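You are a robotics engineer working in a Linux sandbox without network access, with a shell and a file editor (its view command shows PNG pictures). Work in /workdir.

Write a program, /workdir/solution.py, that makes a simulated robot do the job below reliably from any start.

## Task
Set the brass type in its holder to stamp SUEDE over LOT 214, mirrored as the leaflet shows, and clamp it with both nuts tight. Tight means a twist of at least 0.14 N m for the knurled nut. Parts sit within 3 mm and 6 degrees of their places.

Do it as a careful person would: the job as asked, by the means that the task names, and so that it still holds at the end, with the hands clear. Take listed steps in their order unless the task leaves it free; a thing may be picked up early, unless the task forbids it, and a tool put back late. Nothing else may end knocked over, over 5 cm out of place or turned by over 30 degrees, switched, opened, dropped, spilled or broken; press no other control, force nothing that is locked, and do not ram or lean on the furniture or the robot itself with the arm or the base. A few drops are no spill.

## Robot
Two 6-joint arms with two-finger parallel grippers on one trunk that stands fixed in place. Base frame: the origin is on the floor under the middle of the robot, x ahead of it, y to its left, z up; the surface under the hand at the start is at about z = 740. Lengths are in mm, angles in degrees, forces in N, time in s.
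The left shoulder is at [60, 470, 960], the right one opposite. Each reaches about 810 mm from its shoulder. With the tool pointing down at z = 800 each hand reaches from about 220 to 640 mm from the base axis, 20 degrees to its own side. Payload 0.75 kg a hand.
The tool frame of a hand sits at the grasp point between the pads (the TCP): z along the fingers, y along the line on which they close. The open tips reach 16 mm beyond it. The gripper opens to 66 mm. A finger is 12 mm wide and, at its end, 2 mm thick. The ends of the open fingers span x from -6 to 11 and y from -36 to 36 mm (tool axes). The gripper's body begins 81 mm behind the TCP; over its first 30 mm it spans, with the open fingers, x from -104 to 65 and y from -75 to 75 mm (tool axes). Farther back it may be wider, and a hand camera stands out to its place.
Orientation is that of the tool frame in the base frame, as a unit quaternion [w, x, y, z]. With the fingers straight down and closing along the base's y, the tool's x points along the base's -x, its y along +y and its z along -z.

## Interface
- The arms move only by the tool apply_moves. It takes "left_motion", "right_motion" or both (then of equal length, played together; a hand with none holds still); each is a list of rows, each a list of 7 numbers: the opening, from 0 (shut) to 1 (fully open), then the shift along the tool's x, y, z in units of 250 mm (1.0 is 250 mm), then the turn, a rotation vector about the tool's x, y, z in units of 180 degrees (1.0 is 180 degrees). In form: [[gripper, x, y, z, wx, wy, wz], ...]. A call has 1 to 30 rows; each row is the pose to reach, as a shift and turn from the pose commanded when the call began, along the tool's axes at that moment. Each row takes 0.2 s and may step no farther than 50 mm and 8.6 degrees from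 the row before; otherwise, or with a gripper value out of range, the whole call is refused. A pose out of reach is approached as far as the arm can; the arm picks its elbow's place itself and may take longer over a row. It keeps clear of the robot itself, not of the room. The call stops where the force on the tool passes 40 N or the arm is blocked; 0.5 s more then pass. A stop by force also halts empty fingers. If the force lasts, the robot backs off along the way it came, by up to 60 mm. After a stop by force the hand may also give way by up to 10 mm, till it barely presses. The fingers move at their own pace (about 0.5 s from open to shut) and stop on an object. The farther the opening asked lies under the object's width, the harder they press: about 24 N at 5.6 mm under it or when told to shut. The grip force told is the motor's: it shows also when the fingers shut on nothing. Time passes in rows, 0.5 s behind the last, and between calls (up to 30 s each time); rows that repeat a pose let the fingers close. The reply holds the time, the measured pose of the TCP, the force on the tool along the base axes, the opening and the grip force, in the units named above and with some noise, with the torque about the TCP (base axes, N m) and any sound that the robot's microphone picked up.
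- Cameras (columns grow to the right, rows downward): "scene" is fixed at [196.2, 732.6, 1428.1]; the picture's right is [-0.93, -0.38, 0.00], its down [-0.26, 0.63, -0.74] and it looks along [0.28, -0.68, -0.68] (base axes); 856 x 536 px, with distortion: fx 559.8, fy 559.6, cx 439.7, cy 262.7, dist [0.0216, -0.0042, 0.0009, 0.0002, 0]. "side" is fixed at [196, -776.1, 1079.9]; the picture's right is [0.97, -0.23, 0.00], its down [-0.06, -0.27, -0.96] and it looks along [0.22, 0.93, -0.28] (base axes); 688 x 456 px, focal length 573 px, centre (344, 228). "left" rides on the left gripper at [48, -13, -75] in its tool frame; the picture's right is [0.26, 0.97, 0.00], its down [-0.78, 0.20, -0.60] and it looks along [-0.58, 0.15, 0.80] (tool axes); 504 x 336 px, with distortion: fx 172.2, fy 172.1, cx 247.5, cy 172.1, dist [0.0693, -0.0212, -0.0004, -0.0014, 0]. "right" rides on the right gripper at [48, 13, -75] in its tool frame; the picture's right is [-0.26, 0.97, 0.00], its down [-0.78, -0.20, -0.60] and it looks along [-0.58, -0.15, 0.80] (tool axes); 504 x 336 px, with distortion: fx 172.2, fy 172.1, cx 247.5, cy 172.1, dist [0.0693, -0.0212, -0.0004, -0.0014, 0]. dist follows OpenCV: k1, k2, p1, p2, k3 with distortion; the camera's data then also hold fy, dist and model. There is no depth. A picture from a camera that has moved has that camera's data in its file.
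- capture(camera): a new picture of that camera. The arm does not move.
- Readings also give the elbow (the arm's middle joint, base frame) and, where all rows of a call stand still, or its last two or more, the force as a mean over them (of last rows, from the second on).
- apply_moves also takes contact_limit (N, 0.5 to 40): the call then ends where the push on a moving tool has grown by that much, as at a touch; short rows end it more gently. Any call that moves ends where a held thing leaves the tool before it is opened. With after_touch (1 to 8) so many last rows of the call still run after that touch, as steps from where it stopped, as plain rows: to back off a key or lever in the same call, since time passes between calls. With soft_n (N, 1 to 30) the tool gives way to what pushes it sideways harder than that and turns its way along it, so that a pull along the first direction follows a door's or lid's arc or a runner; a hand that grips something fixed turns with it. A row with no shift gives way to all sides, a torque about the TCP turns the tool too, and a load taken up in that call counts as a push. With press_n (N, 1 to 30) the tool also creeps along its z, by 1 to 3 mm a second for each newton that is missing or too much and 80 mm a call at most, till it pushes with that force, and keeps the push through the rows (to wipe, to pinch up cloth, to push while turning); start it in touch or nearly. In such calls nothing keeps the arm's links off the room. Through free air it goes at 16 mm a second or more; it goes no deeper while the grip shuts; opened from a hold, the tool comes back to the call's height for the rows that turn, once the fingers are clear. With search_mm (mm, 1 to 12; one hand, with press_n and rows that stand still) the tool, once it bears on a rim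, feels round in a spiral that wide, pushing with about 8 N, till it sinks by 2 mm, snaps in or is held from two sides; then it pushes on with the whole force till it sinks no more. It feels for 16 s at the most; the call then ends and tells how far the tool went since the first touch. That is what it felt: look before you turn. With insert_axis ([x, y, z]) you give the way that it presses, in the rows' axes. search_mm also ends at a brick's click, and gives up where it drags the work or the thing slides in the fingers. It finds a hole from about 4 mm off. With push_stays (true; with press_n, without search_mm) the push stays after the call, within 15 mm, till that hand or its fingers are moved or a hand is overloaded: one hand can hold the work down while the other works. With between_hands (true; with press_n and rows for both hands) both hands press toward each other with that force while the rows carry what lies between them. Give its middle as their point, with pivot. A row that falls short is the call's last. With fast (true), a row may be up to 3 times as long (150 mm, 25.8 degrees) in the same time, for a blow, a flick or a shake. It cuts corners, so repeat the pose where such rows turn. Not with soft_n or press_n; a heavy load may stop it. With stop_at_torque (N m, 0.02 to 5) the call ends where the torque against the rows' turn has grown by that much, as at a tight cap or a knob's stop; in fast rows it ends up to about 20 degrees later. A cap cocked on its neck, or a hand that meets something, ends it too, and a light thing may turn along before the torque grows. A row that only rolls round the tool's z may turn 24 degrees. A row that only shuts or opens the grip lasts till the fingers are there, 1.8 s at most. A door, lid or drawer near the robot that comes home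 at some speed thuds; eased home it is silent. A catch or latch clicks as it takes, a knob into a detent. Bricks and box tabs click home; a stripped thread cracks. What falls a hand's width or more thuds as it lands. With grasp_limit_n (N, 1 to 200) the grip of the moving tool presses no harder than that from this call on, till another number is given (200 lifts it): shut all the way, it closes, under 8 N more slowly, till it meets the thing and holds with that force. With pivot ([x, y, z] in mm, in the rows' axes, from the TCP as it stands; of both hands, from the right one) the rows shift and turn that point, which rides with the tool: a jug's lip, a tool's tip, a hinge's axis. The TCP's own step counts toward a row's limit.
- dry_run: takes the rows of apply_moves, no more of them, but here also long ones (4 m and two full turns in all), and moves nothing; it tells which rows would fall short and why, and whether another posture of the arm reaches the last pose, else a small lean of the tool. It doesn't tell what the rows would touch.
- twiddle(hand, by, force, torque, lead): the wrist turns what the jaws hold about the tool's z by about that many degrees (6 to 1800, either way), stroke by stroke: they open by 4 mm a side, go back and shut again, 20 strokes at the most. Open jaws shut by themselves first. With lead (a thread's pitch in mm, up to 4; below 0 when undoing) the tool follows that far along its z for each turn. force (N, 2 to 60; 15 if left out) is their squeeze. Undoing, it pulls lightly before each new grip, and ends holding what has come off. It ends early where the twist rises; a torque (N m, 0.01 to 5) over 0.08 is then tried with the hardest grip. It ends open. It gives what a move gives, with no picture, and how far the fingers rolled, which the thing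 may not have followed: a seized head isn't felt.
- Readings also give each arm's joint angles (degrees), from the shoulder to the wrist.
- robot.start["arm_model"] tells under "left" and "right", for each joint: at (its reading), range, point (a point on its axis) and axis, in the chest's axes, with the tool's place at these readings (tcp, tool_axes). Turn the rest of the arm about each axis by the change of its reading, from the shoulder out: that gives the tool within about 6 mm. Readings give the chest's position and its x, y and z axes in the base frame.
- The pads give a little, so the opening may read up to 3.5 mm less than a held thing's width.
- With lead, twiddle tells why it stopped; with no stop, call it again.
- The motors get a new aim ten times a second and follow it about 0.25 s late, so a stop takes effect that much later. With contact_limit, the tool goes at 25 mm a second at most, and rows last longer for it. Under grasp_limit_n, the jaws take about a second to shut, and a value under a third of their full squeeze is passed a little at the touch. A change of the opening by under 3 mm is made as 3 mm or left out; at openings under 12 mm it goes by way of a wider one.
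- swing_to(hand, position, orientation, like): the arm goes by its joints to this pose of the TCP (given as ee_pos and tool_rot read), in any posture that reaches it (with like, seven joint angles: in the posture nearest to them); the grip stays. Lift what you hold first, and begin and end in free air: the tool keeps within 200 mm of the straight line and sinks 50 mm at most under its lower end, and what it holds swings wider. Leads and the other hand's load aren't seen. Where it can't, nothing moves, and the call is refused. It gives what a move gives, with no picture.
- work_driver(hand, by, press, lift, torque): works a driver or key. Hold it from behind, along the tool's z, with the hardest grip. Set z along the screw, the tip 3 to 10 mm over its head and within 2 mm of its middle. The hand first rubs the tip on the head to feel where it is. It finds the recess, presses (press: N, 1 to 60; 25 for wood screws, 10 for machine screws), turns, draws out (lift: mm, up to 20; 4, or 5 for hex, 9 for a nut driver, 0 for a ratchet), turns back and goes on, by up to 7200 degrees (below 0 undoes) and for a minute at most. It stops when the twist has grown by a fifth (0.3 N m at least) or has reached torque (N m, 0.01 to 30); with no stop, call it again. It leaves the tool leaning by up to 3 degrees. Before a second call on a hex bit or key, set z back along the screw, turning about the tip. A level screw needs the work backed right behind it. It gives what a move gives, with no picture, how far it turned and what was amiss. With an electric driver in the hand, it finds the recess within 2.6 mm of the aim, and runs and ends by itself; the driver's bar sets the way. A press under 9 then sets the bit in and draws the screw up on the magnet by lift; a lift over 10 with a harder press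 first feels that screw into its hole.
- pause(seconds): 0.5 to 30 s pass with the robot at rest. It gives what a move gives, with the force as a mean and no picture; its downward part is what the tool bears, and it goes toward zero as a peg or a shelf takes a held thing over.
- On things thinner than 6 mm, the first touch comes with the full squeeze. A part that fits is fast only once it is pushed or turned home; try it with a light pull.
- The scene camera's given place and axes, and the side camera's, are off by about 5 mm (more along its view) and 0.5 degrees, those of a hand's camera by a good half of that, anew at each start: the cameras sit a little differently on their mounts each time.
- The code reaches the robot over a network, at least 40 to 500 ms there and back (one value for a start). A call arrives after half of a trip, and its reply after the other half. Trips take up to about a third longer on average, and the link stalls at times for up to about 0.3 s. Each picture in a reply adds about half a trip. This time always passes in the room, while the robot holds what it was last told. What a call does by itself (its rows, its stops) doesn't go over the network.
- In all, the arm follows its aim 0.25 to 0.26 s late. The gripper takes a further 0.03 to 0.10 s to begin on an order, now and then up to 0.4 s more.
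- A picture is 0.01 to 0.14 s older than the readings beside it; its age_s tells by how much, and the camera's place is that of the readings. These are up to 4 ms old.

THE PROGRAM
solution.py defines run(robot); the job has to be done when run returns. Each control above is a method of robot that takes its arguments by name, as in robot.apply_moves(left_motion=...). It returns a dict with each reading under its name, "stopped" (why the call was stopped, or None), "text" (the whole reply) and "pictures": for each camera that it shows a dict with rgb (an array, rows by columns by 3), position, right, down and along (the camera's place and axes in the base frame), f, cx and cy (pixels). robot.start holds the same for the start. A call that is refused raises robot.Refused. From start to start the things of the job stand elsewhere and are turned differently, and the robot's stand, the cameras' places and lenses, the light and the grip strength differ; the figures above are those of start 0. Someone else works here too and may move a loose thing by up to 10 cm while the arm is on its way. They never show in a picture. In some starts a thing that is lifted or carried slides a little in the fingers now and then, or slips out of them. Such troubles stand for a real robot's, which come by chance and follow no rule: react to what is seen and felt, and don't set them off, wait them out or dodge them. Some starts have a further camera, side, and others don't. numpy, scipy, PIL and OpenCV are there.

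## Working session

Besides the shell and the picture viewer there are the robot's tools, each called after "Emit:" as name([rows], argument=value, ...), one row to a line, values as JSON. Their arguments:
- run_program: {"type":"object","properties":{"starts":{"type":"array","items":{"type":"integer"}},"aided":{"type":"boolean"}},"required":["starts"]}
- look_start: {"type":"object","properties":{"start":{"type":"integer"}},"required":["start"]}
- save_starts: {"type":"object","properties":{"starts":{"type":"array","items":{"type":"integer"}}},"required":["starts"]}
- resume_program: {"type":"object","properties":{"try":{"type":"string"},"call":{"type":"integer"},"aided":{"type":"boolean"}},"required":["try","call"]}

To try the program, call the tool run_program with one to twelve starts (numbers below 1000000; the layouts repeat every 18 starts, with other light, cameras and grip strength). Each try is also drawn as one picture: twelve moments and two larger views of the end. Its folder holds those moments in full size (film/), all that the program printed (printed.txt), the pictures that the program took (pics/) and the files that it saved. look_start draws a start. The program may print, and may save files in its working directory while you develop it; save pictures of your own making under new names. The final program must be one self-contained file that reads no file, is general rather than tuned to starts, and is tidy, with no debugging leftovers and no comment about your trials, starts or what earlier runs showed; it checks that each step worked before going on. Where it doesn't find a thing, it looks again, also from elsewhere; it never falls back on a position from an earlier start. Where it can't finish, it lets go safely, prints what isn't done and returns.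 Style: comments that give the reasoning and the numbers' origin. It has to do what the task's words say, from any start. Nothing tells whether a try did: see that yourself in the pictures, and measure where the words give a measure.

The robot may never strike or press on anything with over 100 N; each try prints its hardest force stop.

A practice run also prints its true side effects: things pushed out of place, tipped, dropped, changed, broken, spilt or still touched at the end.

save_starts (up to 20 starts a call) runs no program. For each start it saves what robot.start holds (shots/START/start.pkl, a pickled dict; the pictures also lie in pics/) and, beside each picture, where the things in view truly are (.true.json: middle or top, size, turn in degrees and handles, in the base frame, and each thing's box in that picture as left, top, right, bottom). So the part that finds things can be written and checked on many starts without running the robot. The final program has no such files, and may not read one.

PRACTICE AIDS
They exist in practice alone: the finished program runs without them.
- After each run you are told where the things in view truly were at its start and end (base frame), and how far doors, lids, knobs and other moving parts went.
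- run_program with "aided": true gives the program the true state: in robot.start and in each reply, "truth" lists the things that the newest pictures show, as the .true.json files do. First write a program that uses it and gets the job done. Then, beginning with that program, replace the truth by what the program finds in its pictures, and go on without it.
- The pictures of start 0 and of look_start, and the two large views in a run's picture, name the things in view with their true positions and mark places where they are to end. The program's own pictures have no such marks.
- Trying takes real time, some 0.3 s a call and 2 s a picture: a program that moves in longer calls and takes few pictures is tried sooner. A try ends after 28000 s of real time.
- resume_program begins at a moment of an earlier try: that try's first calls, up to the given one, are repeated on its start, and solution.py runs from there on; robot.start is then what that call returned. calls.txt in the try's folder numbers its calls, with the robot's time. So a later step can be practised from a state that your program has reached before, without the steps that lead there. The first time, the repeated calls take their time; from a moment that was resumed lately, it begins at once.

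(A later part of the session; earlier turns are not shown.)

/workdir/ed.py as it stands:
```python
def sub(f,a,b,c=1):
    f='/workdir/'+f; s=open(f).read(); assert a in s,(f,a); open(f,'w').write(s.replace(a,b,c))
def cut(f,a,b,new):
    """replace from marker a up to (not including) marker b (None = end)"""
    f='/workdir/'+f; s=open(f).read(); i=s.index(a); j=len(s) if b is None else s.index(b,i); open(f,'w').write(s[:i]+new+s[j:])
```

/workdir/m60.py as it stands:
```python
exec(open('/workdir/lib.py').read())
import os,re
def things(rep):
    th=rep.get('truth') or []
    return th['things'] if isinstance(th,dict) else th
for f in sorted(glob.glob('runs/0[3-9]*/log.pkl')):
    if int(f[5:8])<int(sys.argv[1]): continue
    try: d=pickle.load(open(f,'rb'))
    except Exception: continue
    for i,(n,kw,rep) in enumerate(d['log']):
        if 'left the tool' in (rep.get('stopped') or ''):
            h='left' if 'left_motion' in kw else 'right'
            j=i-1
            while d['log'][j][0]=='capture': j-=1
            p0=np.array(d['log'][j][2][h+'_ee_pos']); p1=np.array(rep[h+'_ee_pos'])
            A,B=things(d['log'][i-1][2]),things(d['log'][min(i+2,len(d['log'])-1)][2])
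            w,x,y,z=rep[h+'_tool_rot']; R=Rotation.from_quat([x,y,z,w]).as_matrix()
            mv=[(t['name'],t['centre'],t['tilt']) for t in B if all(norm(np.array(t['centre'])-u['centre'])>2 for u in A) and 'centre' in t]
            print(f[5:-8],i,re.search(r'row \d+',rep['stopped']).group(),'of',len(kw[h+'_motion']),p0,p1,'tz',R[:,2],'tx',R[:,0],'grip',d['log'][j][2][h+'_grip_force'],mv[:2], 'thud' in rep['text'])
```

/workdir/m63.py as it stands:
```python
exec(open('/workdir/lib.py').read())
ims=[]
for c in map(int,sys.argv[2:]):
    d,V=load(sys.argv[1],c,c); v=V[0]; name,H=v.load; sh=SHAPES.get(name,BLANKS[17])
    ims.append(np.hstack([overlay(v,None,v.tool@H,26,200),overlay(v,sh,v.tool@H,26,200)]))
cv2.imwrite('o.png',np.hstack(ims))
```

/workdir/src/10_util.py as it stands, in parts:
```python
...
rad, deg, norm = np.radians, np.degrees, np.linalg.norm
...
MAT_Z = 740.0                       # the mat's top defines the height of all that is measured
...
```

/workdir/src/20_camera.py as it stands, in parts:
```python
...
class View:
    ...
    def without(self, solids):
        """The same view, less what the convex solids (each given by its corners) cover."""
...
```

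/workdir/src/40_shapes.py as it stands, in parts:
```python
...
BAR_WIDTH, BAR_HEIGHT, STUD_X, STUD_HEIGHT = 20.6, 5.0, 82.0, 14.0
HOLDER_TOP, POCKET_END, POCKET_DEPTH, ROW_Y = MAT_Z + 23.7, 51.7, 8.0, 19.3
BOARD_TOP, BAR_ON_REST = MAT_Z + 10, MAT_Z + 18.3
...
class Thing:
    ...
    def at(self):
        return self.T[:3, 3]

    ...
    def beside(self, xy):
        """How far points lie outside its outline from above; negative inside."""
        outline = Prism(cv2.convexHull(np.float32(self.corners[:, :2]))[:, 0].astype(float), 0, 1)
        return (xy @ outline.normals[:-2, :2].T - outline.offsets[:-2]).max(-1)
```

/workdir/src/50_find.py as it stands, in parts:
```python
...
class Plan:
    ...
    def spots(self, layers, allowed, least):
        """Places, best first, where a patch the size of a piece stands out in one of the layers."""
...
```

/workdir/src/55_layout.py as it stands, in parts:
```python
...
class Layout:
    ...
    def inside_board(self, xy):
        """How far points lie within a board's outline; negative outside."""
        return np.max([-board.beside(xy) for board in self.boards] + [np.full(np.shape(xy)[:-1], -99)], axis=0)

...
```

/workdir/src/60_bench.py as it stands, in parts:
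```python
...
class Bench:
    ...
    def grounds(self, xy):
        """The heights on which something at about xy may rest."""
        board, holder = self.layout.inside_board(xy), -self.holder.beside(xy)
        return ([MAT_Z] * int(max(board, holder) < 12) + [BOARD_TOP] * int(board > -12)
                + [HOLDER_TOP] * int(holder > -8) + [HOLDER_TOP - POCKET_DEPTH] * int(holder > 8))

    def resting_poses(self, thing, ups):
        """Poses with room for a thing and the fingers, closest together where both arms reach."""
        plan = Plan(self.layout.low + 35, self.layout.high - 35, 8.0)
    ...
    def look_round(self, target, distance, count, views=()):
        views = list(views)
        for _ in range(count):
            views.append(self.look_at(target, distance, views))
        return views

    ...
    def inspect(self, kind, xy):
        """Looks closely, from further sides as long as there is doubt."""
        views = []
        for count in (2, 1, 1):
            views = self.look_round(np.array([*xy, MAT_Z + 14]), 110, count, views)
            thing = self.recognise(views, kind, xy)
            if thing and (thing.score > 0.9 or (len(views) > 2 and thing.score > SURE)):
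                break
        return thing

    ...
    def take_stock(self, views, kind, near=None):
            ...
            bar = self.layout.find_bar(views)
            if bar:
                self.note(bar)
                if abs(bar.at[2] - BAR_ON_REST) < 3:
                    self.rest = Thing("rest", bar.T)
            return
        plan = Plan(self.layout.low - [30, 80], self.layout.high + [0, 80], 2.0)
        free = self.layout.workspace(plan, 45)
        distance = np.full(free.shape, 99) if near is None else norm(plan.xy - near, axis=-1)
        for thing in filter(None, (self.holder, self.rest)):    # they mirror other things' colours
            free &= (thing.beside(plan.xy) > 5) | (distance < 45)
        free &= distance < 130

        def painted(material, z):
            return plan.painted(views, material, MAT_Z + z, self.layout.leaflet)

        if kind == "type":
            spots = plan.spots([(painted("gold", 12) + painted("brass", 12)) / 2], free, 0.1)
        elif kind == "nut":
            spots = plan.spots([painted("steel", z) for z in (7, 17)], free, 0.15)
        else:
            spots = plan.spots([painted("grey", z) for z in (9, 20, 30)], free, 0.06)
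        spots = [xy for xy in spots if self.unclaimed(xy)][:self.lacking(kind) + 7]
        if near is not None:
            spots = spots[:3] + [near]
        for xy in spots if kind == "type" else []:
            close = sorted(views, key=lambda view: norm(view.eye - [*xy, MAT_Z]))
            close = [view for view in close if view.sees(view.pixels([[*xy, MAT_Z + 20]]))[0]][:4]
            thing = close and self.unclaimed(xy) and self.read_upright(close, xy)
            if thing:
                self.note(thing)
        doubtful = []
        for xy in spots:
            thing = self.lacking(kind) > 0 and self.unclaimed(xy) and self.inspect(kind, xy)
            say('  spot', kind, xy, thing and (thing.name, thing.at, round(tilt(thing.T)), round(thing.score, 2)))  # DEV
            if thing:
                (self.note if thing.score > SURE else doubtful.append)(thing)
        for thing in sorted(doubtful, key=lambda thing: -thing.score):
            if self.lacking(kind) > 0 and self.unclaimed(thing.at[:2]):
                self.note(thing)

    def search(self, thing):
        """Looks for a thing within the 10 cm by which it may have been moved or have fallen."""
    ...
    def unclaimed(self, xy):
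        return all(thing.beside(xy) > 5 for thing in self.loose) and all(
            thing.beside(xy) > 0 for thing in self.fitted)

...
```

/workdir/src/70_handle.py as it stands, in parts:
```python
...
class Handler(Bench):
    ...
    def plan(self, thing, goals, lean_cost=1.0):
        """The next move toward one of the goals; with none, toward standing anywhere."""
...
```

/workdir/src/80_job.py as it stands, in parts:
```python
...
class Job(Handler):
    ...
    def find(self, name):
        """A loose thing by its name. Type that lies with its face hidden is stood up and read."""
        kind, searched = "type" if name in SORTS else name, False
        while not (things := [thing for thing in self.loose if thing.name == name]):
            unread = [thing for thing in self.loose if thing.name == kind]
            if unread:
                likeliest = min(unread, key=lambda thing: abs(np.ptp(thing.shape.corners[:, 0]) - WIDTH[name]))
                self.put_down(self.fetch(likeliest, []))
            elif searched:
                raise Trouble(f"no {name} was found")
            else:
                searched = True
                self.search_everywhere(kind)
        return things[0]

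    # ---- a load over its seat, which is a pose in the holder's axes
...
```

```bash
cd /workdir && cat > e1.py <<'E'
from ed import *
sub('src/60_bench.py','''        distance = np.full(free.shape, 99) if near is None else norm(plan.xy - near, axis=-1)
        for thing in filter(None, (self.holder, self.rest)):    # they mirror other things' colours
            free &= (thing.beside(plan.xy) > 5) | (distance < 45)
        free &= distance < 130

        def painted(material, z):
            return plan.painted(views, material, MAT_Z + z, self.layout.leaflet)
''','''        if near is not None:
            free &= norm(plan.xy - near, axis=-1) < 130
        # These two mirror other things' colours, and are bare until something has been carried.
        for thing in filter(None, (self.holder, self.rest)) if self.origin is None else ():
            free &= thing.beside(plan.xy) > 5
        ground = np.where(self.holder.beside(plan.xy) < 0, HOLDER_TOP, MAT_Z)
        fitted = [solid for thing in self.fitted if thing.name != "bar" for solid in thing.solids]
        views = [view.without(fitted) for view in views]

        def painted(material, z):
            return plan.painted(views, material, ground + z, self.layout.leaflet)
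''')
sub('src/60_bench.py','''            spots = spots[:3] + [near]
''','''            spots.insert(3, near)
''')
sub('src/60_bench.py','''            thing.beside(xy) > 0 for thing in self.fitted)''','''            thing.beside(xy) > 0 for thing in self.fitted if thing.name != "bar")''')
sub('src/60_bench.py','''        board, holder = self.layout.inside_board(xy), -self.holder.beside(xy)
        return ([MAT_Z] * int(max(board, holder) < 12) + [BOARD_TOP] * int(board > -12)
                + [HOLDER_TOP] * int(holder > -8) + [HOLDER_TOP - POCKET_DEPTH] * int(holder > 8))
''','''        board, holder = self.layout.inside_board(xy), -self.holder.beside(xy)
        bar = any(thing.name == "bar" for thing in self.fitted)
        return ([MAT_Z] * int(max(board, holder) < 12) + [BOARD_TOP] * int(board > -12)
                + [HOLDER_TOP] * int(holder > -8)
                + [HOLDER_TOP + (BAR_HEIGHT if bar else -POCKET_DEPTH)] * int(holder > 8))
''')
sub('src/60_bench.py','''self.look_round(np.array([*xy, MAT_Z + 14]), 110, count, views)''','''self.look_round(np.array([*xy, self.grounds(xy)[0] + 14]), 110, count, views)''')
sub('src/80_job.py','''        return things[0]
''','''        return min(things, key=lambda thing: self.holder.beside(thing.at[:2]) > 0)      # first off the holder
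''')
E
python3 e1.py; cat mkres.py exp30.py; cat build.sh; sed -n 1,12p runs/052_start6/calls.txt
```

```text
# mkres.py RUN key -> res.py with the embedded checkpoint
exec(open('/workdir/lib.py').read()); import base64,zlib
d,V=load(sys.argv[1],0,0); s=d['dump'][sys.argv[2]]
if isinstance(s,tuple):
    call,st,name,cmd,H=s; b=bench_of(dict(d,dump=dict(state=st)))
    for a in b.arms:
        a.take(d['log'][call][2]); a.forget_command()
        if a.name==name:
            v=[v for v in V if v.call<=call][-1]; a.command=cmd; a.opening=0; a.drift=(v.T@inv(a.camera)-a.tool_at(v.q))[:3,3]
    for a,bi in zip(b.arms,st['bias']): a.bias=bi
    s=dict(st,call=call,held=dict(name='nut',T=H,score=1),active=name,more={},arms=[{k:v for k,v in a.__dict__.items() if k not in('robot','reply')} for a in b.arms])
open('res.py','w').write(f"import base64,zlib\nSTATE=pickle.loads(zlib.decompress(base64.b64decode({base64.b64encode(zlib.compress(pickle.dumps(s)))!r})))\n"); print('call',s['call'])
def main(spy):
    b=restore(spy,STATE)
    for a in b.arms:
        if a is b.active: a.resync()
    steps=[("setting the type", b.set_type),("laying on the bar", lambda: b.insist(b.set_bar)),
           ("tightening the first nut", lambda: b.set_nut(STUD_X)),("tightening the second nut", lambda: b.set_nut(-STUD_X))]
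    for name,f in steps[FIRST:LAST]:
        say('STEP',name); checkpoint(b,name); f()
    b.insist(b.stand_back)
#!/bin/bash
# build.sh [exp.py ...]: development build; build.sh final: the plain program
cd /workdir
if [ "$1" = final ]; then cat src/[0-9]*.py | grep -v '# DEV$' > solution.py; else cat src/[0-9]*.py src/dev.py "$@" > solution.py; fi
python3 -m py_compile solution.py
1 1.0 s swing_to
2 2.1 s swing_to
3 5.2 s apply_moves
4 7.9 s apply_moves
5 8.2 s capture
6 11.8 s apply_moves
7 12.2 s capture
8 16.1 s apply_moves
9 16.5 s capture
10 21.2 s apply_moves
11 21.6 s capture
12 23.9 s apply_moves
```

```bash
cd /workdir && python3 mkres.py 052_start6 'tightening the second nut' && echo "FIRST,LAST=3,4" >> res.py && ./build.sh res.py exp30.py
```

```text
call 997
```

Emit:
resume_program(try="052_start6", call=997, aided=true)

```text
start 6: the program ran to its end; ended at 2673 s after 204 calls; force stops 1, the hardest at 40 N; side effects: none; picture: runs/053_start6/film.png
truly, at the start (base frame, mm): type holder middle [456.0, 72.0, 759.0], turned -93.0 degrees; brass type middle [387.0, -168.0, 750.0], turned 172.0 degrees; brass type middle [576.0, 215.0, 753.0], turned -82.0 degrees; brass type middle [337.0, 18.0, 753.0], turned 2.0 degrees; brass type middle [355.0, 282.0, 753.0], turned -43.0 degrees; brass type middle [351.0, 124.0, 753.0], turned 61.0 degrees; brass type middle [538.0, 70.0, 753.0], turned -154.0 degrees; brass type middle [348.0, 221.0, 753.0], turned 113.0 degrees; brass type middle [618.0, -189.0, 753.0], turned 23.0 degrees; spacer block middle [629.0, 410.0, 750.0], turned -42.0 degrees; brass type middle [624.0, 268.0, 753.0], turned 122.0 degrees; brass type middle [568.0, -176.0, 753.0], turned -49.0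 degrees; brass type middle [346.0, -253.0, 753.0], turned -66.0 degrees; clamp bar middle [604.0, 57.0, 758.0], turned -94.0 degrees; knurled nut middle [452.0, 211.0, 750.0], turned -166.0 degrees; knurled nut middle [598.0, -121.0, 744.0], turned 124.0 degrees
truly, at the end (base frame, mm): type holder middle [457.0, 72.0, 759.0], turned -93.0 degrees; brass type middle [478.0, 30.0, 769.0], turned -93.0 degrees; brass type middle [479.0, 50.0, 769.0], turned -93.0 degrees; brass type middle [480.0, 70.0, 769.0], turned -93.0 degrees; brass type middle [481.0, 91.0, 769.0], turned -93.0 degrees; brass type middle [482.0, 112.0, 769.0], turned -93.0 degrees; brass type middle [438.0, 29.0, 769.0], turned -93.0 degrees; brass type middle [439.0, 45.0, 769.0], turned 87.0 degrees; brass type middle [441.0, 62.0, 769.0], turned -93.0 degrees; spacer block middle [441.0, 75.0, 766.0], turned 87.0 degrees; brass type middle [442.0, 87.0, 769.0], turned -93.0 degrees; brass type middle [443.0, 100.0, 769.0], turned 87.0 degrees; brass type middle [443.0, 115.0, 769.0], turned -93.0 degrees; clamp bar middle [460.0, 71.0, 767.0], turned -93.0 degrees; knurled nut middle [456.0, -10.0, 774.0], turned -88.0 degrees; knurled nut middle [464.0, 154.0, 774.0], turned 84.0 degrees
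```

```bash
cd /workdir && grep -v "holder \[" runs/053_start6/say.txt | head -12 | cut -c1-200; ./build.sh; cat summ.py
```

```text
[1 2275s] STEP tightening the second nut
[30 2338s]   spot nut [452.9  120.41] None
[37 2356s]   spot nut [456.9  -35.59] ('nut', array([467.57, -25.83, 768.17]), 0, np.float64(0.7))
[37 2356s]   spot nut [412.9  116.41] False
[37 2356s]   spot nut [488.9    0.41] False
[37 2356s]   spot nut [488.9  -15.59] False
[37 2356s]   spot nut [490.9  120.41] False
[37 2356s]   spot nut [462.9  414.41] False
[37 2356s]   spot nut [490.9  410.41] False
[41 2379s]   confirm nut [ 0.04 -0.25 -0.  ] 0.69 True true[-0.47 -0.53 -0.83] yaw -8 tilt 0/180
[44 2387s]   grasp nut right lean 22 width 22.0 gap 20.2 final False [0.36 1.33 0.25]
[45 2387s]   load nut [-0.68  0.21  0.  ] [ 0.01 -0.    0.01] 0.44 gap 20.2 true[-0.63 -0.21 -1.4 ] yaw -6 tilt 0/180
import sys,re,glob,os
import numpy as np
def summ(d):
    L=open(d+'/say.txt').read().splitlines() if os.path.exists(d+'/say.txt') else []
    pr=open(d+'/printed.txt').read().strip()
    print('==',os.path.basename(d),L[-1].split(']')[0]+']' if L else '',pr[:300])
    step=''
    for i,l in enumerate(L):
        if 'STEP' in l or 'PIECE' in l: step=l.split('] ')[1]
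        if 'TROUBLE' in l: print('  ',step[5:22],'|',l[:170])
        if 'Traceback' in l: print('\n'.join(L[i:][-7:]))
        if '  bar [' in l and len([x for x in L[:i] if '  bar [' in x]): print('  ',l[:110])
        if 'force stop' in l: print('  ',step[5:22],'|',l)
        m=re.search(r'load (\S+) \[ *(\S+) +(\S+) +(\S+) *\]',l)
        if m and abs(float(m.group(4)))>1.1: print('  ',re.sub(' +',' ',l)[:130])
        if 'twists [' in l: print('  ',re.sub(' +',' ',l)[-70:])
    def col(key,pat):
        return [float(m.group(1)) for l in L if key in l for m in [re.search(pat,l)] if m]
    f=lambda v:f'{min(v):.2f}' if v else '-'
    print('   min scores: load',f(col('  load ',r'\] ([\d.]+) gap')),'holder',f(col('  holder ',r' ([-\d.]+) \[(?:True|False)')),
          'nut',f(col('  nut [',r'\] ([-\d.]+)(?: true|\s*$)')),'| spots',sum('  spot ' in l for l in L),'grasps',sum('  grasp ' in l for l in L),'overs',sum('  over ' in l for l in L),'strokes',sum('  stroke ' in l for l in L))
for a in sys.argv[1:]:
    for d in sorted(glob.glob(f'runs/{a}*'),key=lambda s:int(s.split('start')[1])): summ(d)
```

Emit:
run_program(starts=[39,42,53,23,36], aided=true)

```text
start 39: the program ran to its end; ended at 2239 s after 1049 calls; force stops 1, the hardest at 40 N; side effects: none; picture: runs/054_start39/film.png
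truly, at the start (base frame, mm): type holder middle [487.0, 6.0, 759.0], turned -83.0 degrees; brass type middle [538.0, -233.0, 763.0], turned 113.0 degrees; brass type middle [349.0, 345.0, 753.0], turned -76.0 degrees; brass type middle [335.0, -152.0, 753.0], turned 3.0 degrees; brass type middle [695.0, 227.0, 753.0], turned -82.0 degrees; brass type middle [673.0, 280.0, 753.0], turned -70.0 degrees; brass type middle [346.0, -218.0, 753.0], turned -136.0 degrees; brass type middle [362.0, 210.0, 753.0], turned -173.0 degrees; brass type middle [391.0, 51.0, 753.0], turned -100.0 degrees; spacer block middle [581.0, 303.0, 750.0], turned 161.0 degrees; brass type middle [365.0, -52.0, 753.0], turned -79.0 degrees; brass type middle [373.0, -136.0, 753.0], turned -99.0 degrees; brass type middle [404.0, 123.0, 753.0], turned -90.0 degrees; clamp bar middle [599.0, 59.0, 758.0], turned -98.0 degrees; knurled nut middle [455.0, 320.0, 754.0], turned -2.0 degrees; knurled nut middle [362.0, -269.0, 744.0], turned 53.0 degrees
truly, at the end (base frame, mm): type holder middle [488.0, 6.0, 759.0], turned -82.0 degrees; brass type middle [515.0, -32.0, 769.0], turned -82.0 degrees; brass type middle [513.0, -12.0, 769.0], turned -83.0 degrees; brass type middle [505.0, 50.0, 769.0], turned -83.0 degrees; brass type middle [508.0, 29.0, 769.0], turned -83.0 degrees; brass type middle [510.0, 8.0, 769.0], turned -83.0 degrees; brass type middle [478.0, -40.0, 769.0], turned -82.0 degrees; brass type middle [475.0, -23.0, 769.0], turned -82.0 degrees; brass type middle [473.0, -7.0, 769.0], turned -82.0 degrees; spacer block middle [472.0, 6.0, 766.0], turned 98.0 degrees; brass type middle [470.0, 18.0, 769.0], turned -82.0 degrees; brass type middle [468.0, 31.0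, 769.0], turned 98.0 degrees; brass type middle [466.0, 46.0, 769.0], turned -82.0 degrees; clamp bar middle [491.0, 7.0, 767.0], turned -83.0 degrees; knurled nut middle [480.0, 88.0, 774.0], turned 175.0 degrees; knurled nut middle [502.0, -75.0, 774.0], turned -141.0 degrees

start 42: the program ran to its end; ended at 2828 s after 1258 calls; force stops 0; side effects: none; picture: runs/054_start42/film.png
truly, at the start (base frame, mm): type holder middle [456.0, 72.0, 759.0], turned -93.0 degrees; brass type middle [387.0, -168.0, 750.0], turned 172.0 degrees; brass type middle [576.0, 215.0, 753.0], turned -82.0 degrees; brass type middle [337.0, 18.0, 753.0], turned 2.0 degrees; brass type middle [355.0, 282.0, 753.0], turned -43.0 degrees; brass type middle [351.0, 124.0, 753.0], turned 61.0 degrees; brass type middle [538.0, 70.0, 753.0], turned -154.0 degrees; brass type middle [348.0, 221.0, 753.0], turned 113.0 degrees; brass type middle [618.0, -189.0, 753.0], turned 23.0 degrees; spacer block middle [629.0, 410.0, 750.0], turned -42.0 degrees; brass type middle [624.0, 268.0, 753.0], turned 122.0 degrees; brass type middle [568.0, -176.0, 753.0], turned -49.0 degrees; brass type middle [346.0, -253.0, 753.0], turned -66.0 degrees; clamp bar middle [604.0, 57.0, 758.0], turned -94.0 degrees; knurled nut middle [452.0, 211.0, 750.0], turned -166.0 degrees; knurled nut middle [598.0, -121.0, 744.0], turned 124.0 degrees
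truly, at the end (base frame, mm): type holder middle [456.0, 72.0, 759.0], turned -93.0 degrees; brass type middle [476.0, 29.0, 769.0], turned -93.0 degrees; brass type middle [478.0, 50.0, 769.0], turned -93.0 degrees; brass type middle [479.0, 70.0, 769.0], turned -93.0 degrees; brass type middle [480.0, 91.0, 769.0], turned -93.0 degrees; brass type middle [481.0, 112.0, 769.0], turned -93.0 degrees; brass type middle [437.0, 29.0, 769.0], turned -93.0 degrees; brass type middle [438.0, 45.0, 769.0], turned -93.0 degrees; brass type middle [439.0, 62.0, 769.0], turned -93.0 degrees; spacer block middle [440.0, 75.0, 766.0], turned 87.0 degrees; brass type middle [440.0, 87.0, 769.0], turned -93.0 degrees; brass type middle [441.0, 101.0, 769.0], turned -93.0 degrees; brass type middle [442.0, 115.0, 769.0], turned -93.0 degrees; clamp bar middle [459.0, 73.0, 767.0], turned 87.0 degrees; knurled nut middle [464.0, 154.0, 774.0], turned 71.0 degrees; knurled nut middle [455.0, -10.0, 774.0], turned 136.0 degrees

start 53: the program ran to its end; ended at 2811 s after 1334 calls; force stops 0; side effects: none; picture: runs/054_start53/film.png
truly, at the start (base frame, mm): type holder middle [501.0, 83.0, 759.0], turned 92.0 degrees; brass type middle [421.0, -212.0, 753.0], turned -98.0 degrees; brass type middle [623.0, 258.0, 756.0], turned -142.0 degrees; brass type middle [444.0, -150.0, 753.0], turned -114.0 degrees; brass type middle [422.0, 343.0, 753.0], turned 55.0 degrees; brass type middle [530.0, 373.0, 763.0], turned 89.0 degrees; brass type middle [581.0, -44.0, 753.0], turned 170.0 degrees; brass type middle [388.0, 58.0, 753.0], turned 156.0 degrees; brass type middle [416.0, -73.0, 753.0], turned -92.0 degrees; spacer block middle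 [567.0, 433.0, 760.0], turned -104.0 degrees; brass type middle [579.0, 94.0, 753.0], turned -14.0 degrees; brass type middle [485.0, -56.0, 753.0], turned 88.0 degrees; brass type middle [594.0, -283.0, 763.0], turned 156.0 degrees; clamp bar middle [657.0, 73.0, 758.0], turned -93.0 degrees; knurled nut middle [712.0, 344.0, 744.0], turned -157.0 degrees; knurled nut middle [402.0, -154.0, 744.0], turned 98.0 degrees
truly, at the end (base frame, mm): type holder middle [501.0, 83.0, 759.0], turned 92.0 degrees; brass type middle [477.0, 124.0, 769.0], turned 92.0 degrees; brass type middle [478.0, 103.0, 769.0], turned 92.0 degrees; brass type middle [478.0, 83.0, 769.0], turned 92.0 degrees; brass type middle [479.0, 62.0, 769.0], turned 92.0 degrees; brass type middle [480.0, 41.0, 769.0], turned 92.0 degrees; brass type middle [516.0, 127.0, 769.0], turned 92.0 degrees; brass type middle [517.0, 111.0, 769.0], turned 92.0 degrees; brass type middle [517.0, 94.0, 769.0], turned 92.0 degrees; spacer block middle [518.0, 81.0, 766.0], turned -88.0 degrees; brass type middle [518.0, 69.0, 769.0], turned 92.0 degrees; brass type middle [519.0, 55.0, 769.0], turned 92.0 degrees; brass type middle [519.0, 41.0, 769.0], turned 92.0 degrees; clamp bar middle [498.0, 83.0, 767.0], turned -88.0 degrees; knurled nut middle [501.0, 0.0, 774.0], turned -155.0 degrees; knurled nut middle [495.0, 164.0, 774.0], turned 135.0 degrees

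start 23: the program ran to its end; ended at 1495 s after 803 calls; force stops 2, the hardest at 40 N; side effects: none; picture: runs/054_start23/film.png
truly, at the start (base frame, mm): type holder middle [490.0, 15.0, 759.0], turned -89.0 degrees; brass type middle [356.0, -193.0, 753.0], turned 36.0 degrees; brass type middle [382.0, 117.0, 753.0], turned -136.0 degrees; brass type middle [487.0, -373.0, 750.0], turned 158.0 degrees; brass type middle [646.0, 319.0, 753.0], turned 124.0 degrees; brass type middle [335.0, 185.0, 753.0], turned 106.0 degrees; brass type middle [442.0, -176.0, 763.0], turned 153.0 degrees; brass type middle [452.0, 196.0, 763.0], turned -104.0 degrees; brass type middle [363.0, 71.0, 753.0], turned -174.0 degrees; spacer block middle [439.0, 357.0, 760.0], turned -102.0 degrees; brass type middle [361.0, 320.0, 753.0], turned -54.0 degrees; brass type middle [605.0, -229.0, 753.0], turned 36.0 degrees; brass type middle [417.0, -35.0, 753.0], turned 153.0 degrees; clamp bar middle [591.0, 34.0, 758.0], turned -84.0 degrees; knurled nut middle [603.0, 242.0, 744.0], turned 145.0 degrees; knurled nut middle [580.0, -166.0, 744.0], turned 101.0 degrees
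truly, at the end (base frame, mm): type holder middle [490.0, 15.0, 759.0], turned -89.0 degrees; brass type middle [514.0, -27.0, 769.0], turned -89.0 degrees; brass type middle [513.0, -6.0, 769.0], turned -89.0 degrees; brass type middle [513.0, 56.0, 769.0], turned -89.0 degrees; brass type middle [513.0, 35.0, 769.0], turned -89.0 degrees; brass type middle [513.0, 14.0, 769.0], turned -89.0 degrees; brass type middle [474.0, -30.0, 769.0], turned -89.0 degrees; brass type middle [474.0, -13.0, 769.0], turned 91.0 degrees; brass type middle [474.0, 4.0, 769.0], turned -89.0 degrees; spacer block middle [474.0, 16.0, 766.0], turned 91.0 degrees; brass type middle [474.0, 29.0, 769.0], turned -89.0 degrees; brass type middle [474.0, 42.0, 769.0], turned 91.0 degrees; brass type middle [474.0, 57.0, 769.0], turned -89.0 degrees; clamp bar middle [493.0, 15.0, 767.0], turned -90.0 degrees; knurled nut middle [494.0, -67.0, 774.0], turned 53.0 degrees; knurled nut middle [492.0, 97.0, 774.0], turned 80.0 degrees

start 36: the program ran to its end; ended at 1993 s after 900 calls; force stops 0; side effects: none; picture: runs/054_start36/film.png
truly, at the start (base frame, mm): type holder middle [375.0, 50.0, 759.0], turned -8.0 degrees; brass type middle [342.0, -41.0, 753.0], turned 138.0 degrees; brass type middle [538.0, 245.0, 753.0], turned 177.0 degrees; brass type middle [587.0, -142.0, 753.0], turned -11.0 degrees; brass type middle [541.0, 339.0, 753.0], turned -7.0 degrees; brass type middle [281.0, 394.0, 753.0], turned -89.0 degrees; brass type middle [315.0, -152.0, 753.0], turned -3.0 degrees; brass type middle [329.0, 293.0, 753.0], turned 4.0 degrees; brass type middle [521.0, -95.0, 753.0], turned -120.0 degrees; spacer block middle [484.0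, 307.0, 750.0], turned -131.0 degrees; brass type middle [308.0, 201.0, 753.0], turned -166.0 degrees; brass type middle [512.0, -155.0, 753.0], turned 16.0 degrees; brass type middle [363.0, 155.0, 753.0], turned 41.0 degrees; clamp bar middle [535.0, 70.0, 758.0], turned -90.0 degrees; knurled nut middle [467.0, 413.0, 751.0], turned -118.0 degrees; knurled nut middle [388.0, -304.0, 744.0], turned 95.0 degrees
truly, at the end (base frame, mm): type holder middle [376.0, 50.0, 759.0], turned -8.0 degrees; brass type middle [420.0, 67.0, 769.0], turned -8.0 degrees; brass type middle [400.0, 69.0, 769.0], turned -9.0 degrees; brass type middle [338.0, 79.0, 769.0], turned -9.0 degrees; brass type middle [359.0, 76.0, 769.0], turned -9.0 degrees; brass type middle [380.0, 72.0, 769.0], turned -9.0 degrees; brass type middle [417.0, 27.0, 769.0], turned -8.0 degrees; brass type middle [400.0, 30.0, 769.0], turned -8.0 degrees; brass type middle [384.0, 33.0, 769.0], turned -8.0 degrees; spacer block middle [371.0, 34.0, 766.0], turned -8.0 degrees; brass type middle [359.0, 36.0, 769.0], turned -8.0 degrees; brass type middle [346.0, 38.0, 769.0], turned -8.0 degrees; brass type middle [331.0, 40.0, 769.0], turned -8.0 degrees; clamp bar middle [376.0, 53.0, 767.0], turned -8.0 degrees; knurled nut middle [295.0, 65.0, 774.0], turned -38.0 degrees; knurled nut middle [457.0, 41.0, 774.0], turned 96.0 degrees
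```

```bash
cd /workdir; python3 summ.py 054; python3 m60.py 54 | cut -c1-220; ls runs/054_start39; cat runs/054_start39/printed.txt | head
```

```text
== 054_start23 [803 1494s] 
   [93 210s] load S [0.02 0.04 2.83] [-0.12 -0.35 0.09] 0.75 gap 18.6 true[-0.1 1.06 0.22] yaw -0 tilt 0/2
    E | [240 518s]   force stop stopped in row 6 (left hand): the force on the tool passed its limit at 40 N (the readings are from after the stop); the commanded pose is now the measured one
    E | [242 522s]   force stop stopped in row 5 (left hand): the force on the tool passed its limit at 40 N (the readings are from after the stop); the commanded pose is now the measured one
   [292 626s] load O [0. 0.19 2.29] [0.13 0.01 0. ] 0.88 gap 15.1 true[ 0.46 -0.04 0.61] yaw -0 tilt 0/1
   [464 963s]   bar [ 82.03   0.13   3.15 -81.97   0.24   2.94] 0.61 true[ 0.63 -0.15 -0.64] yaw -0 tilt 0/0
   [492 1038s] load nut [ 0. -0.22 1.88] [-0.01 -0.01 -0. ] 0.49 gap 20.9 true[ 0.01 0.23 -1.75] yaw -64 tilt 0/0
   sts [0.03 0.11 0.07 0.03 0.01 0.14 0.15 0.13 0.23 0.22 0.31 0.3 ] 19.7
   twists [ 0.07 0.08 0.1 0.06 0.09 -0. 0. 0.06 0.09 0.25 0.25 0.23] 19.4
   min scores: load 0.49 holder 0.59 nut 0.44 | spots 30 grasps 22 overs 22 strokes 14
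== 054_start36 [900 1993s] 
    E | [116 291s] TROUBLE the right arm was stopped: stopped in row 6 (right hand): the held thing left the tool; the commanded pose is now the measured one
    O | [251 590s] TROUBLE the left arm was stopped: stopped in row 8 (left hand): the held thing left the tool; the commanded pose is now the measured one
   [270 633s] load O [ 0. 0.1 10.97] [ 0.18 -0.02 -0.09] 0.51 gap 15.2 true[-0.63 -0.46 -0.72] yaw -0 tilt 0/0
    O | [270 633s] TROUBLE the O does not sit well in the fingers
    T | [315 740s] TROUBLE the right arm was stopped: stopped in row 23 (right hand): the held thing left the tool; the commanded pose is now the measured one
    spacer | [405 960s] TROUBLE the spacer does not sit well in the fingers
   [586 1402s]   bar [ 81.95   0.13   2.78 -82.04  -0.42   2.73] 0.5 true[-0.5  -0.02 -0.46] yaw -0 tilt 1/0
   sts [0.04 0.07 0.05 0.05 0.04 0.08 0.13 0.16 0.17 0.19 0.25 0.29] 19.6
   ts [-0.03 -0. -0.01 0.1 0.01 -0.03 0.08 0.07 0.09 0.16 0.29 0.31] 19.6
   min scores: load 0.18 holder 0.50 nut 0.45 | spots 50 grasps 27 overs 23 strokes 13
== 054_start39 [1049 2239s] 
    E | [127 305s] TROUBLE the right arm was stopped: stopped in row 9 (right hand): the held thing left the tool; the commanded pose is now the measured one
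    D | [194 463s] TROUBLE the left arm was stopped: stopped in row 5 (left hand): the held thing left the tool; the commanded pose is now the measured one
    E | [257 606s]   force stop stopped in row 6 (left hand): the force on the tool passed its limit at 40 N (the readings are from after the stop); the commanded pose is now the measured one
    spacer | [371 844s] TROUBLE the spacer does not go into its pocket
    spacer | [435 980s] TROUBLE the spacer does not go into its pocket
    spacer | [498 1114s] TROUBLE the spacer does not go into its pocket
    spacer | [560 1242s] TROUBLE the spacer does not go into its pocket
   laying on the bar | [736 1655s] TROUBLE the left arm was stopped: stopped in row 4 (left hand): the held thing left the tool; the commanded pose is now the measured one
   [753 1694s]   bar [-315.89  109.04  -19.77 -286.68  270.42  -20.3 ] 0.5 true[ 0.06 -0.87  0.4 ] yaw 0 tilt 1/0
   [780 1770s]   bar [ 82.12  -0.33   3.6  -81.88   0.35   3.42] 0.57 true[-0.52 -1.   -0.01] yaw 0 tilt 1/0
   sts [0.03 0.08 0.09 0.02 0.08 0.03 0.16 0.15 0.22 0.21 0.32 0.3 ] 19.4
   [1042 2223s] twists [0. 0. 0. 0.42 0.42] 19.4
   min scores: load 0.34 holder 0.58 nut 0.40 | spots 64 grasps 26 overs 71 strokes 14
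== 054_start42 [1258 2828s] 
    S | [183 505s] TROUBLE the type is not where it was expected
   [463 1149s] load 4 [0. 0.3 2.9] [ 0.11 -0.03 -0.03] 0.54 gap 15.1 true[ 0.47 -0.69 -0.67] yaw 0 tilt 0/2
   laying on the bar | [511 1270s] TROUBLE the left arm was stopped: stopped in row 27 (left hand): the held thing left the tool; the commanded pose is now the measured one
   [529 1313s]   bar [-148.21   60.13   -5.9   -10.82  -29.4    -3.65] 0.2 true[ -3.31  -0.48 -14.43] yaw -2 tilt
   laying on the bar | [529 1313s] TROUBLE the bar is not where it was expected
   [545 1348s]   bar [ -59.27  -10.12  -16.33   68.92 -112.41  -17.44] 0.07 true[-42.11  -4.87 -19.36] yaw -38 ti
   laying on the bar | [545 1348s] TROUBLE the bar is not where it was expected
   [561 1383s]   bar [-120.32   42.21   13.11   22.22  -38.85   15.99] 0.1 true[-17.51   8.82   8.95] yaw -29 til
   laying on the bar | [561 1383s] TROUBLE the bar is not where it was expected
   [577 1421s]   bar [-150.54   33.64   15.53    7.37  -10.58   17.55] 0.11 true[ -8.53 -12.17   4.9 ] yaw 12 til
   laying on the bar | [577 1421s] TROUBLE the bar is not where it was expected
   [593 1456s]   bar [-156.18   54.62    0.55   -4.6    -7.8     5.3 ] 0.24 true[ 4.77 -4.   -6.74] yaw 8 tilt 22
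   laying on the bar | [593 1456s] TROUBLE the bar is not where it was expected
   [609 1493s]   bar [-153.71   60.23   -4.96  -15.14  -22.37   24.55] 0.31 true[0.5  0.26 0.12] yaw -2 tilt 15/1
   [639 1571s]   bar [ 81.46  -0.1    2.82 -82.54  -0.31   3.41] 0.4 true[ 0.13 -0.62 -0.41] yaw 0 tilt 3/0
   ists [0.1 0.11 0.12 0.12 0.15 0.19 0.21 0.27 0.25 0.26 0.29 0.4 ] 19.9
   tightening the se | [920 2077s] TROUBLE the nut is not where it was expected
   tightening the se | [980 2236s] TROUBLE the nut is not where it was expected
   tightening the se | [1033 2382s] TROUBLE the nut does not sit well in the fingers
   tightening the se | [1088 2525s] TROUBLE the nut is not where it was expected
   sts [0.11 0.12 0.11 0.11 0.14 0.14 0.15 0.15 0.14 0.17 0.24 0.29] 19.5
   min scores: load 0.21 holder 0.46 nut 0.40 | spots 62 grasps 23 overs 17 strokes 32
== 054_start53 [1334 2811s] 
   laying on the bar | [605 1508s] TROUBLE the left arm was stopped: stopped in row 7 (left hand): the held thing left the tool; the commanded pose is now the measured one
   [622 1547s]   bar [ 191.96 -163.74  -20.29   29.41 -178.73   -4.58] 0.57 true[ 1.18 -0.11 -0.63] yaw 0 tilt 6/
   [660 1634s]   bar [ 82.45   0.28   3.19 -81.54  -0.78   2.66] 0.49 true[ 0.69  0.49 -0.41] yaw 0 tilt 1/0
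   sts [0.16 0.17 0.15 0.13 0.19 0.18 0.18 0.19 0.19 0.21 0.24 0.26] 19.4
   800s] twists [0. 0. 0. 0.13 0.2 0.22 0.3 0.26 0.29 0.4 0.38 0.38] 19.6
   min scores: load 0.40 holder 0.51 nut 0.44 | spots 50 grasps 26 overs 20 strokes 56
054_start36 116 row 6 of 6 [ 579.8 -138.   765. ] [ 581.  -137.6  820.7] tz [ 0.39 -0.09 -0.92] tx [ 0.9 -0.2  0.4] grip 20.8 [('brass type', [578.0, -120.0, 753.0], 0)] False
054_start36 251 row 8 of 9 [330.5 294.8 766.8] [365.8 295.3 805.6] tz [ 0. -0. -1.] tx [-1.   -0.01 -0.  ] grip 21.0 [('brass type', [331.0, 292.0, 753.0], 0)] False
054_start36 315 row 23 of 26 [521.8 -95.8 823.5] [356.6 -25.6 819.6] tz [-0.11  0.05 -0.99] tx [-0.84  0.53  0.12] grip 20.8 [('brass type', [287.0, -26.0, 753.0], 180)] False
054_start39 127 row 9 of 14 [ 337.8 -145.6  763.1] [ 379.3 -177.8  792.8] tz [-0.48  0.02 -0.88] tx [-0.88 -0.05  0.48] grip 33.2 [('brass type', [344.0, -172.0, 753.0], 0)] False
054_start39 194 row 5 of 5 [436.6 182.  777.6] [436.6 182.4 823.7] tz [ 0.38  0.13 -0.91] tx [0.87 0.3  0.4 ] grip 32.9 [('brass type', [441.0, 188.0, 763.0], 0)] False
054_start39 736 row 4 of 6 [641.8 334.1 759.8] [642.1 335.  791.3] tz [ 0.38  0.02 -0.93] tx [ 0.93 -0.01  0.38] grip 33.4 [('clamp bar', [640.0, 330.0, 742.0], 0)] False
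054_start42 511 row 27 of 30 [453.8 321.2 812.4] [467.5 105.9 825.7] tz [ 0.04 -0.08 -1.  ] tx [-0.53 -0.85  0.05] grip 22.2 [('clamp bar', [482.0, 151.0, 773.0], 21)] False
054_start53 605 row 7 of 11 [653.6 111.9 808.7] [647.9 297.3 816.7] tz [ 0.38 -0.39 -0.84] tx [-0.2  -0.92  0.34] grip 32.3 [('clamp bar', [665.0, 199.0, 752.0], 6)] False
calls.txt
film
film.png
log.pkl
pics
printed.txt
say.txt
solution.py
```

View /workdir/runs/054_start39/film.png

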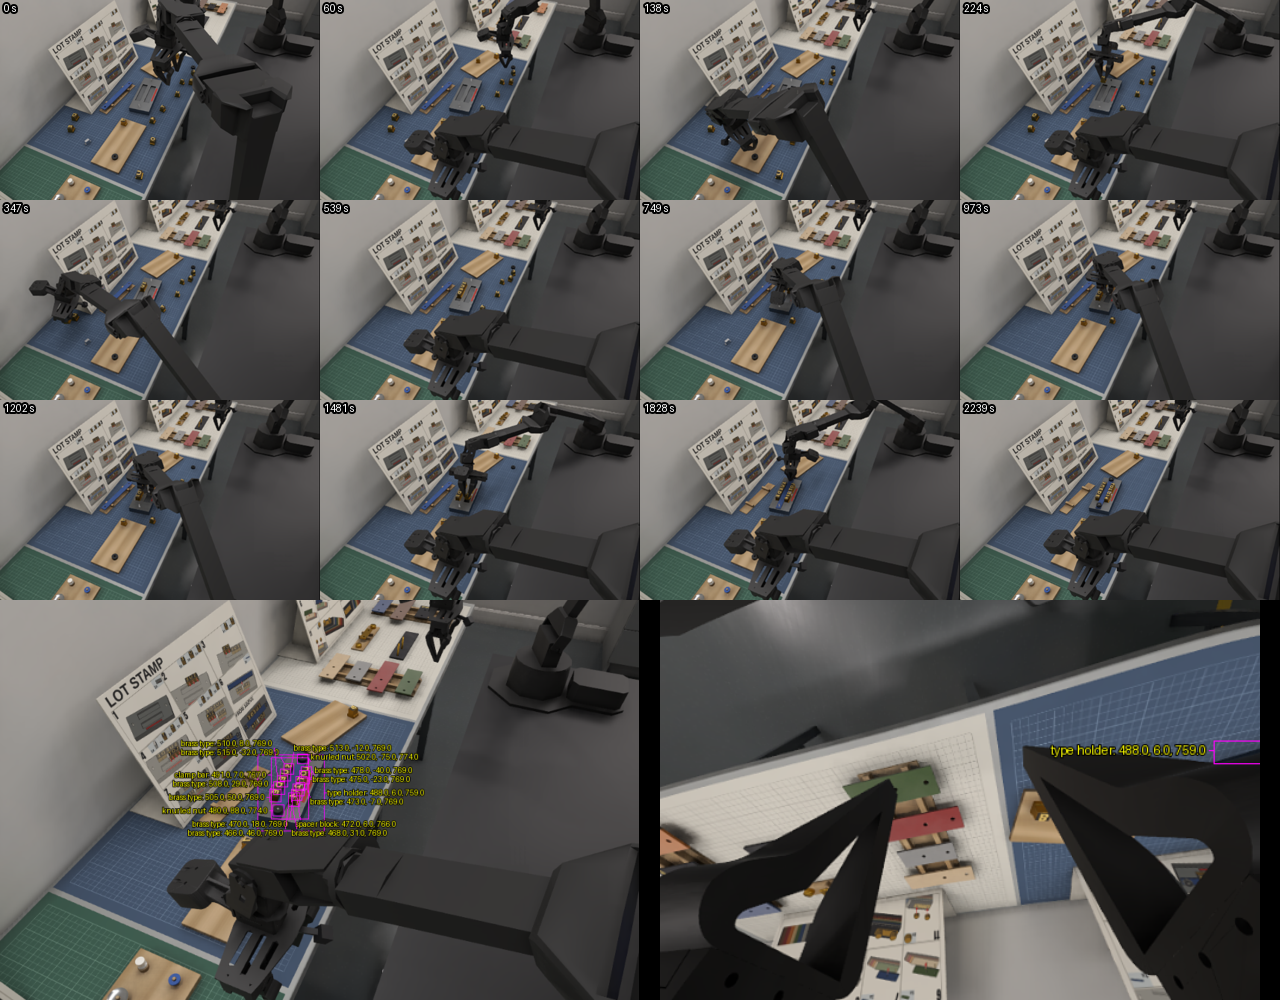

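```bash
cd /workdir && awk -F'[][ ]' '$2>=305 && $2<=380' runs/054_start39/say.txt | cut -c1-170; awk -F'[][ ]' '$2>=560 && $2<=590' runs/054_start39/say.txt | cut -c1-170; cat tr.py crop.py
```

```text
[306 715s]   slide [0.31 0.85 0.82 0.86 1.67 0.84] 0.85
[306 715s]   load O [0.   0.06 0.02] [-0.17 -0.04 -0.03] 0.85 gap 14.8 true[-0.27 -0.67  0.32] yaw 0 tilt 1/0
[306 715s]   holder [-0.04 -0.18] 0.07 0.71 [True]
[309 722s]   over [-5.89  0.13 10.67] down [-3.53 -0.17  4.84] trim [-0.34  0.49 -0.16]
[310 724s]   slid [ 0.4  -0.67  0.73]
[313 728s]   holder [0.11 0.13] -0.1 0.67 [True]
[313 728s]   seated O [ 0.06 -0.53  0.81] 1.0 1.6 0.73 0.98 1
[313 728s] PIECE T
[315 732s]   confirm T [0.19 0.1  0.  ] 0.97 True true[0.24 0.18 0.  ] yaw 1 tilt 0/0
[318 740s]   grasp T left lean 23 width 16.0 gap 14.8 final True [0.29 0.02 0.05]
[319 740s]   load T [ 0.77 -0.02  0.02] [-0.17 -0.05  0.09] 0.75 gap 14.8 true[ 0.16 -0.06  0.37] yaw 0 tilt 0/0
[319 740s]   slant 43 1 0
[322 746s]   slide [1.   0.81 2.09 0.81 3.46 0.79] 0.8
[322 746s]   load T [ 0.02 -0.06  0.02] [ 0.03 -0.03  0.07] 0.8 gap 14.8 true[ 0.29  0.13 -0.34] yaw 0 tilt 0/0
[322 746s]   holder [-0.07 -0.15] 0.03 0.76 [True]
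[324 749s]   slide [1.35 0.82 2.33 0.82 3.64 0.8 ] 0.81
[324 749s]   load T [-0.02  0.03  0.04] [-0.04 -0.06  0.05] 0.81 gap 14.8 true[ 0.4   0.23 -0.11] yaw -1 tilt 0/0
[324 749s]   holder [-0.08 -0.04] 0.09 0.74 [True]
[326 754s]   over [-6.22  0.5   9.06] down [-5.63 -0.1   1.79] trim [0. 0. 0.]
[327 756s]   slid [ 0.61 -0.24  0.45]
[330 760s]   holder [ 0.16 -0.05] -0.12 0.7 [True]
[330 760s]   seated T [-0.25 -0.28  0.1 ] 0.8 1.3 0.71 0.98 1
[330 760s] PIECE spacer
[332 767s]   confirm spacer [-0.36 -0.01  0.01] 0.63 True true[-0.27  0.14 -0.01] yaw -1 tilt 0/0
[335 775s]   grasp spacer left lean 15 width 16.0 gap 14.8 final True [-0.72  0.14 -0.41]
[336 775s]   load spacer [-0.68 -0.06 -0.03] [-0.   -0.    0.01] 0.38 gap 14.8 true[0.24 0.28 0.25] yaw -1 tilt 0/0
[339 781s]   slide [ 0.01  0.69  0.06  0.68 10.04  0.43] 0.69
[339 781s]   load spacer [ 0.03 -1.05 -0.01] [ 0.06 -0.02 -0.02] 0.69 gap 14.8 true[-1.03 -0.17 -0.38] yaw -1 tilt 0/0
[339 781s]   holder [-0.11  0.34] 0.18 0.71 [True]
[341 784s]   slide [-0.12  0.57 -0.01  0.56  9.88  0.33] 0.56
[341 784s]   load spacer [-0.05 -1.4  -0.01] [ 0.09 -0.04 -0.09] 0.56 gap 14.8 true[-1.9  -0.04  0.44] yaw -0 tilt 1/0
[341 784s]   holder [-0.   -0.28] 0.0 0.68 [True]
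[343 789s]   over [-6.36 -0.62  9.84] down [-4.52  0.96  8.42] trim [0. 0. 0.]
[345 793s]   over [-6.71 -1.36  9.65] down [-5.14  0.28  8.24] trim [0. 0. 0.]
[347 797s]   over [-6.64  0.68  9.05] down [-4.61  2.31  8.34] trim [0. 0. 0.]
[349 800s]   slide [-0.15  0.52 -0.02  0.51  9.85  0.3 ] 0.51
[349 800s]   load spacer [-0.05 -0.81 -0.01] [ 0.07 -0.02 -0.07] 0.51 gap 14.8 true[-2.82 -0.34 -0.11] yaw -0 tilt 0/0
[349 800s]   holder [0.05 0.09] 0.11 0.71 [True]
[351 804s]   over [-6.62 -0.16  9.35] down [-3.8   2.06  8.52] trim [0. 0. 0.]
[353 809s]   over [-6.64 -1.07  8.99] down [-5.09 -0.21  8.58] trim [0. 0. 0.]
[355 813s]   over [-5.88  1.23  9.54] down [-3.61  3.12  8.51] trim [0. 0. 0.]
[357 815s]   slide [-0.02  0.44  0.04  0.44  9.82  0.25] 0.44
[357 815s]   load spacer [ 0.02 -0.9  -0.01] [ 0.06 -0.   -0.06] 0.44 gap 14.8 true[-4.51 -0.94  0.35] yaw -0 tilt 0/1
[357 815s]   holder [-0.03 -0.09] -0.11 0.69 [True]
[359 820s]   over [-6.12 -0.2   9.6 ] down [-3.6   1.54  8.25] trim [0. 0. 0.]
[361 824s]   over [-6.21 -0.71  9.63] down [-4.14  1.37  8.18] trim [0. 0. 0.]
[363 828s]   over [-5.89  0.29  9.44] down [-3.41  1.9   8.22] trim [0. 0. 0.]
[365 831s]   slide [0.05 0.36 0.12 0.36 9.81 0.24] 0.37
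[365 831s]   load spacer [ 0.07 -0.74 -0.02] [ 0.04  0.03 -0.06] 0.37 gap 14.8 true[-4.35 -0.36  0.11] yaw -0 tilt 0/1
[365 831s]   holder [0.04 0.13] 0.16 0.69 [True]
[367 836s]   over [-6.63  0.27  9.57] down [-3.77  2.29  8.42] trim [0. 0. 0.]
[369 840s]   over [-6.47 -1.13  9.37] down [-4.83 -0.33  8.65] trim [0. 0. 0.]
[371 844s]   over [-6.36  1.5   9.9 ] down [-4.36  3.08  8.46] trim [0. 0. 0.]
[371 844s] TROUBLE the spacer does not go into its pocket
[560 1242s]   over [-6.43  1.36  9.81] down [-5.22  2.72  8.62] trim [0. 0. 0.]
[560 1242s] TROUBLE the spacer does not go into its pocket
[582 1292s]   spot spacer [604.81 323.29] None
# tr.py run a b: true things that moved between captures
import pickle,sys,numpy as np
d=pickle.load(open(f'runs/{sys.argv[1]}/log.pkl','rb')); a,b=int(sys.argv[2]),int(sys.argv[3]); seen=set()
for i,(n,kw,rep) in enumerate(d['log']):
    th=rep.get('truth') or []; th=th['things'] if isinstance(th,dict) else th
    if n in('capture','start'):
        for t in th:
            k=(t['name'],*t['centre'],t['yaw'],t['tilt'])
            if k not in seen and a<=i<=b: print(i,*k)
            seen.add(k)
# crop.py run half x,y,z|holder calls... : upright virtual close-ups
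exec(open('/workdir/lib.py').read())
calls=list(map(int,sys.argv[4:])); d,V=load(sys.argv[1],min(calls),max(calls)); ims=[]
H=[s for s in d['dump'].values() if isinstance(s,dict) and s.get('holder')][-1]['holder']['T']
p=np.array(eval(sys.argv[3].replace('h','')),float); c=apply(H,p) if 'h' in sys.argv[3] else p+d['dump'].get('off',0)
for v in V:
    if v.call in calls:
        im=overlay(v,None,pose(c),float(sys.argv[2]),280); cv2.putText(im,str(v.call),(3,14),0,.5,(0,255,255)); ims.append(im)
while len(ims)>4 and len(ims)%4: ims.append(0*ims[0])
cv2.imwrite('o.png',np.vstack([np.hstack(ims[i:i+4]) for i in range(0,len(ims),4)]))
```

```bash
cd /workdir && python3 m63.py 054_start39 336 339 341 357; python3 tr.py 054_start39 330 375; grep -h "  load " runs/05[0-4]*/say.txt | python3 -c "
import sys,re,numpy as np
R={}
for l in sys.stdin:
    m=re.search(r'load (\S+) \[(.*?)\]',l); v=np.array(m[2].split(),float)
    R.setdefault(m[1] if m[1] in('nut','spacer','bar') else 'type',[]).append(v[1])
for k,v in R.items(): v=np.abs(v); print(k,len(v),np.percentile(v,[50,90,97,100]))
"
```

```text
330 brass type 477.0 -40.0 769.0 -83.0 0
330 brass type 473.0 -6.0 769.0 -82.0 0
339 spacer block 471.0 11.0 807.0 98.0 0
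341 spacer block 471.0 13.0 777.0 98.0 0
349 brass type 513.0 -12.0 769.0 -83.0 0
349 spacer block 472.0 13.0 778.0 98.0 0
357 spacer block 474.0 13.0 777.0 98.0 1
365 spacer block 474.0 12.0 777.0 98.0 1
type 791 [0.06 0.23 0.34 1.01]
spacer 93 [0.15   1.09   1.4144 1.62  ]
bar 56 [0.1   0.285 0.51  0.61 ]
nut 160 [0.08   0.231  0.3223 0.44  ]
```

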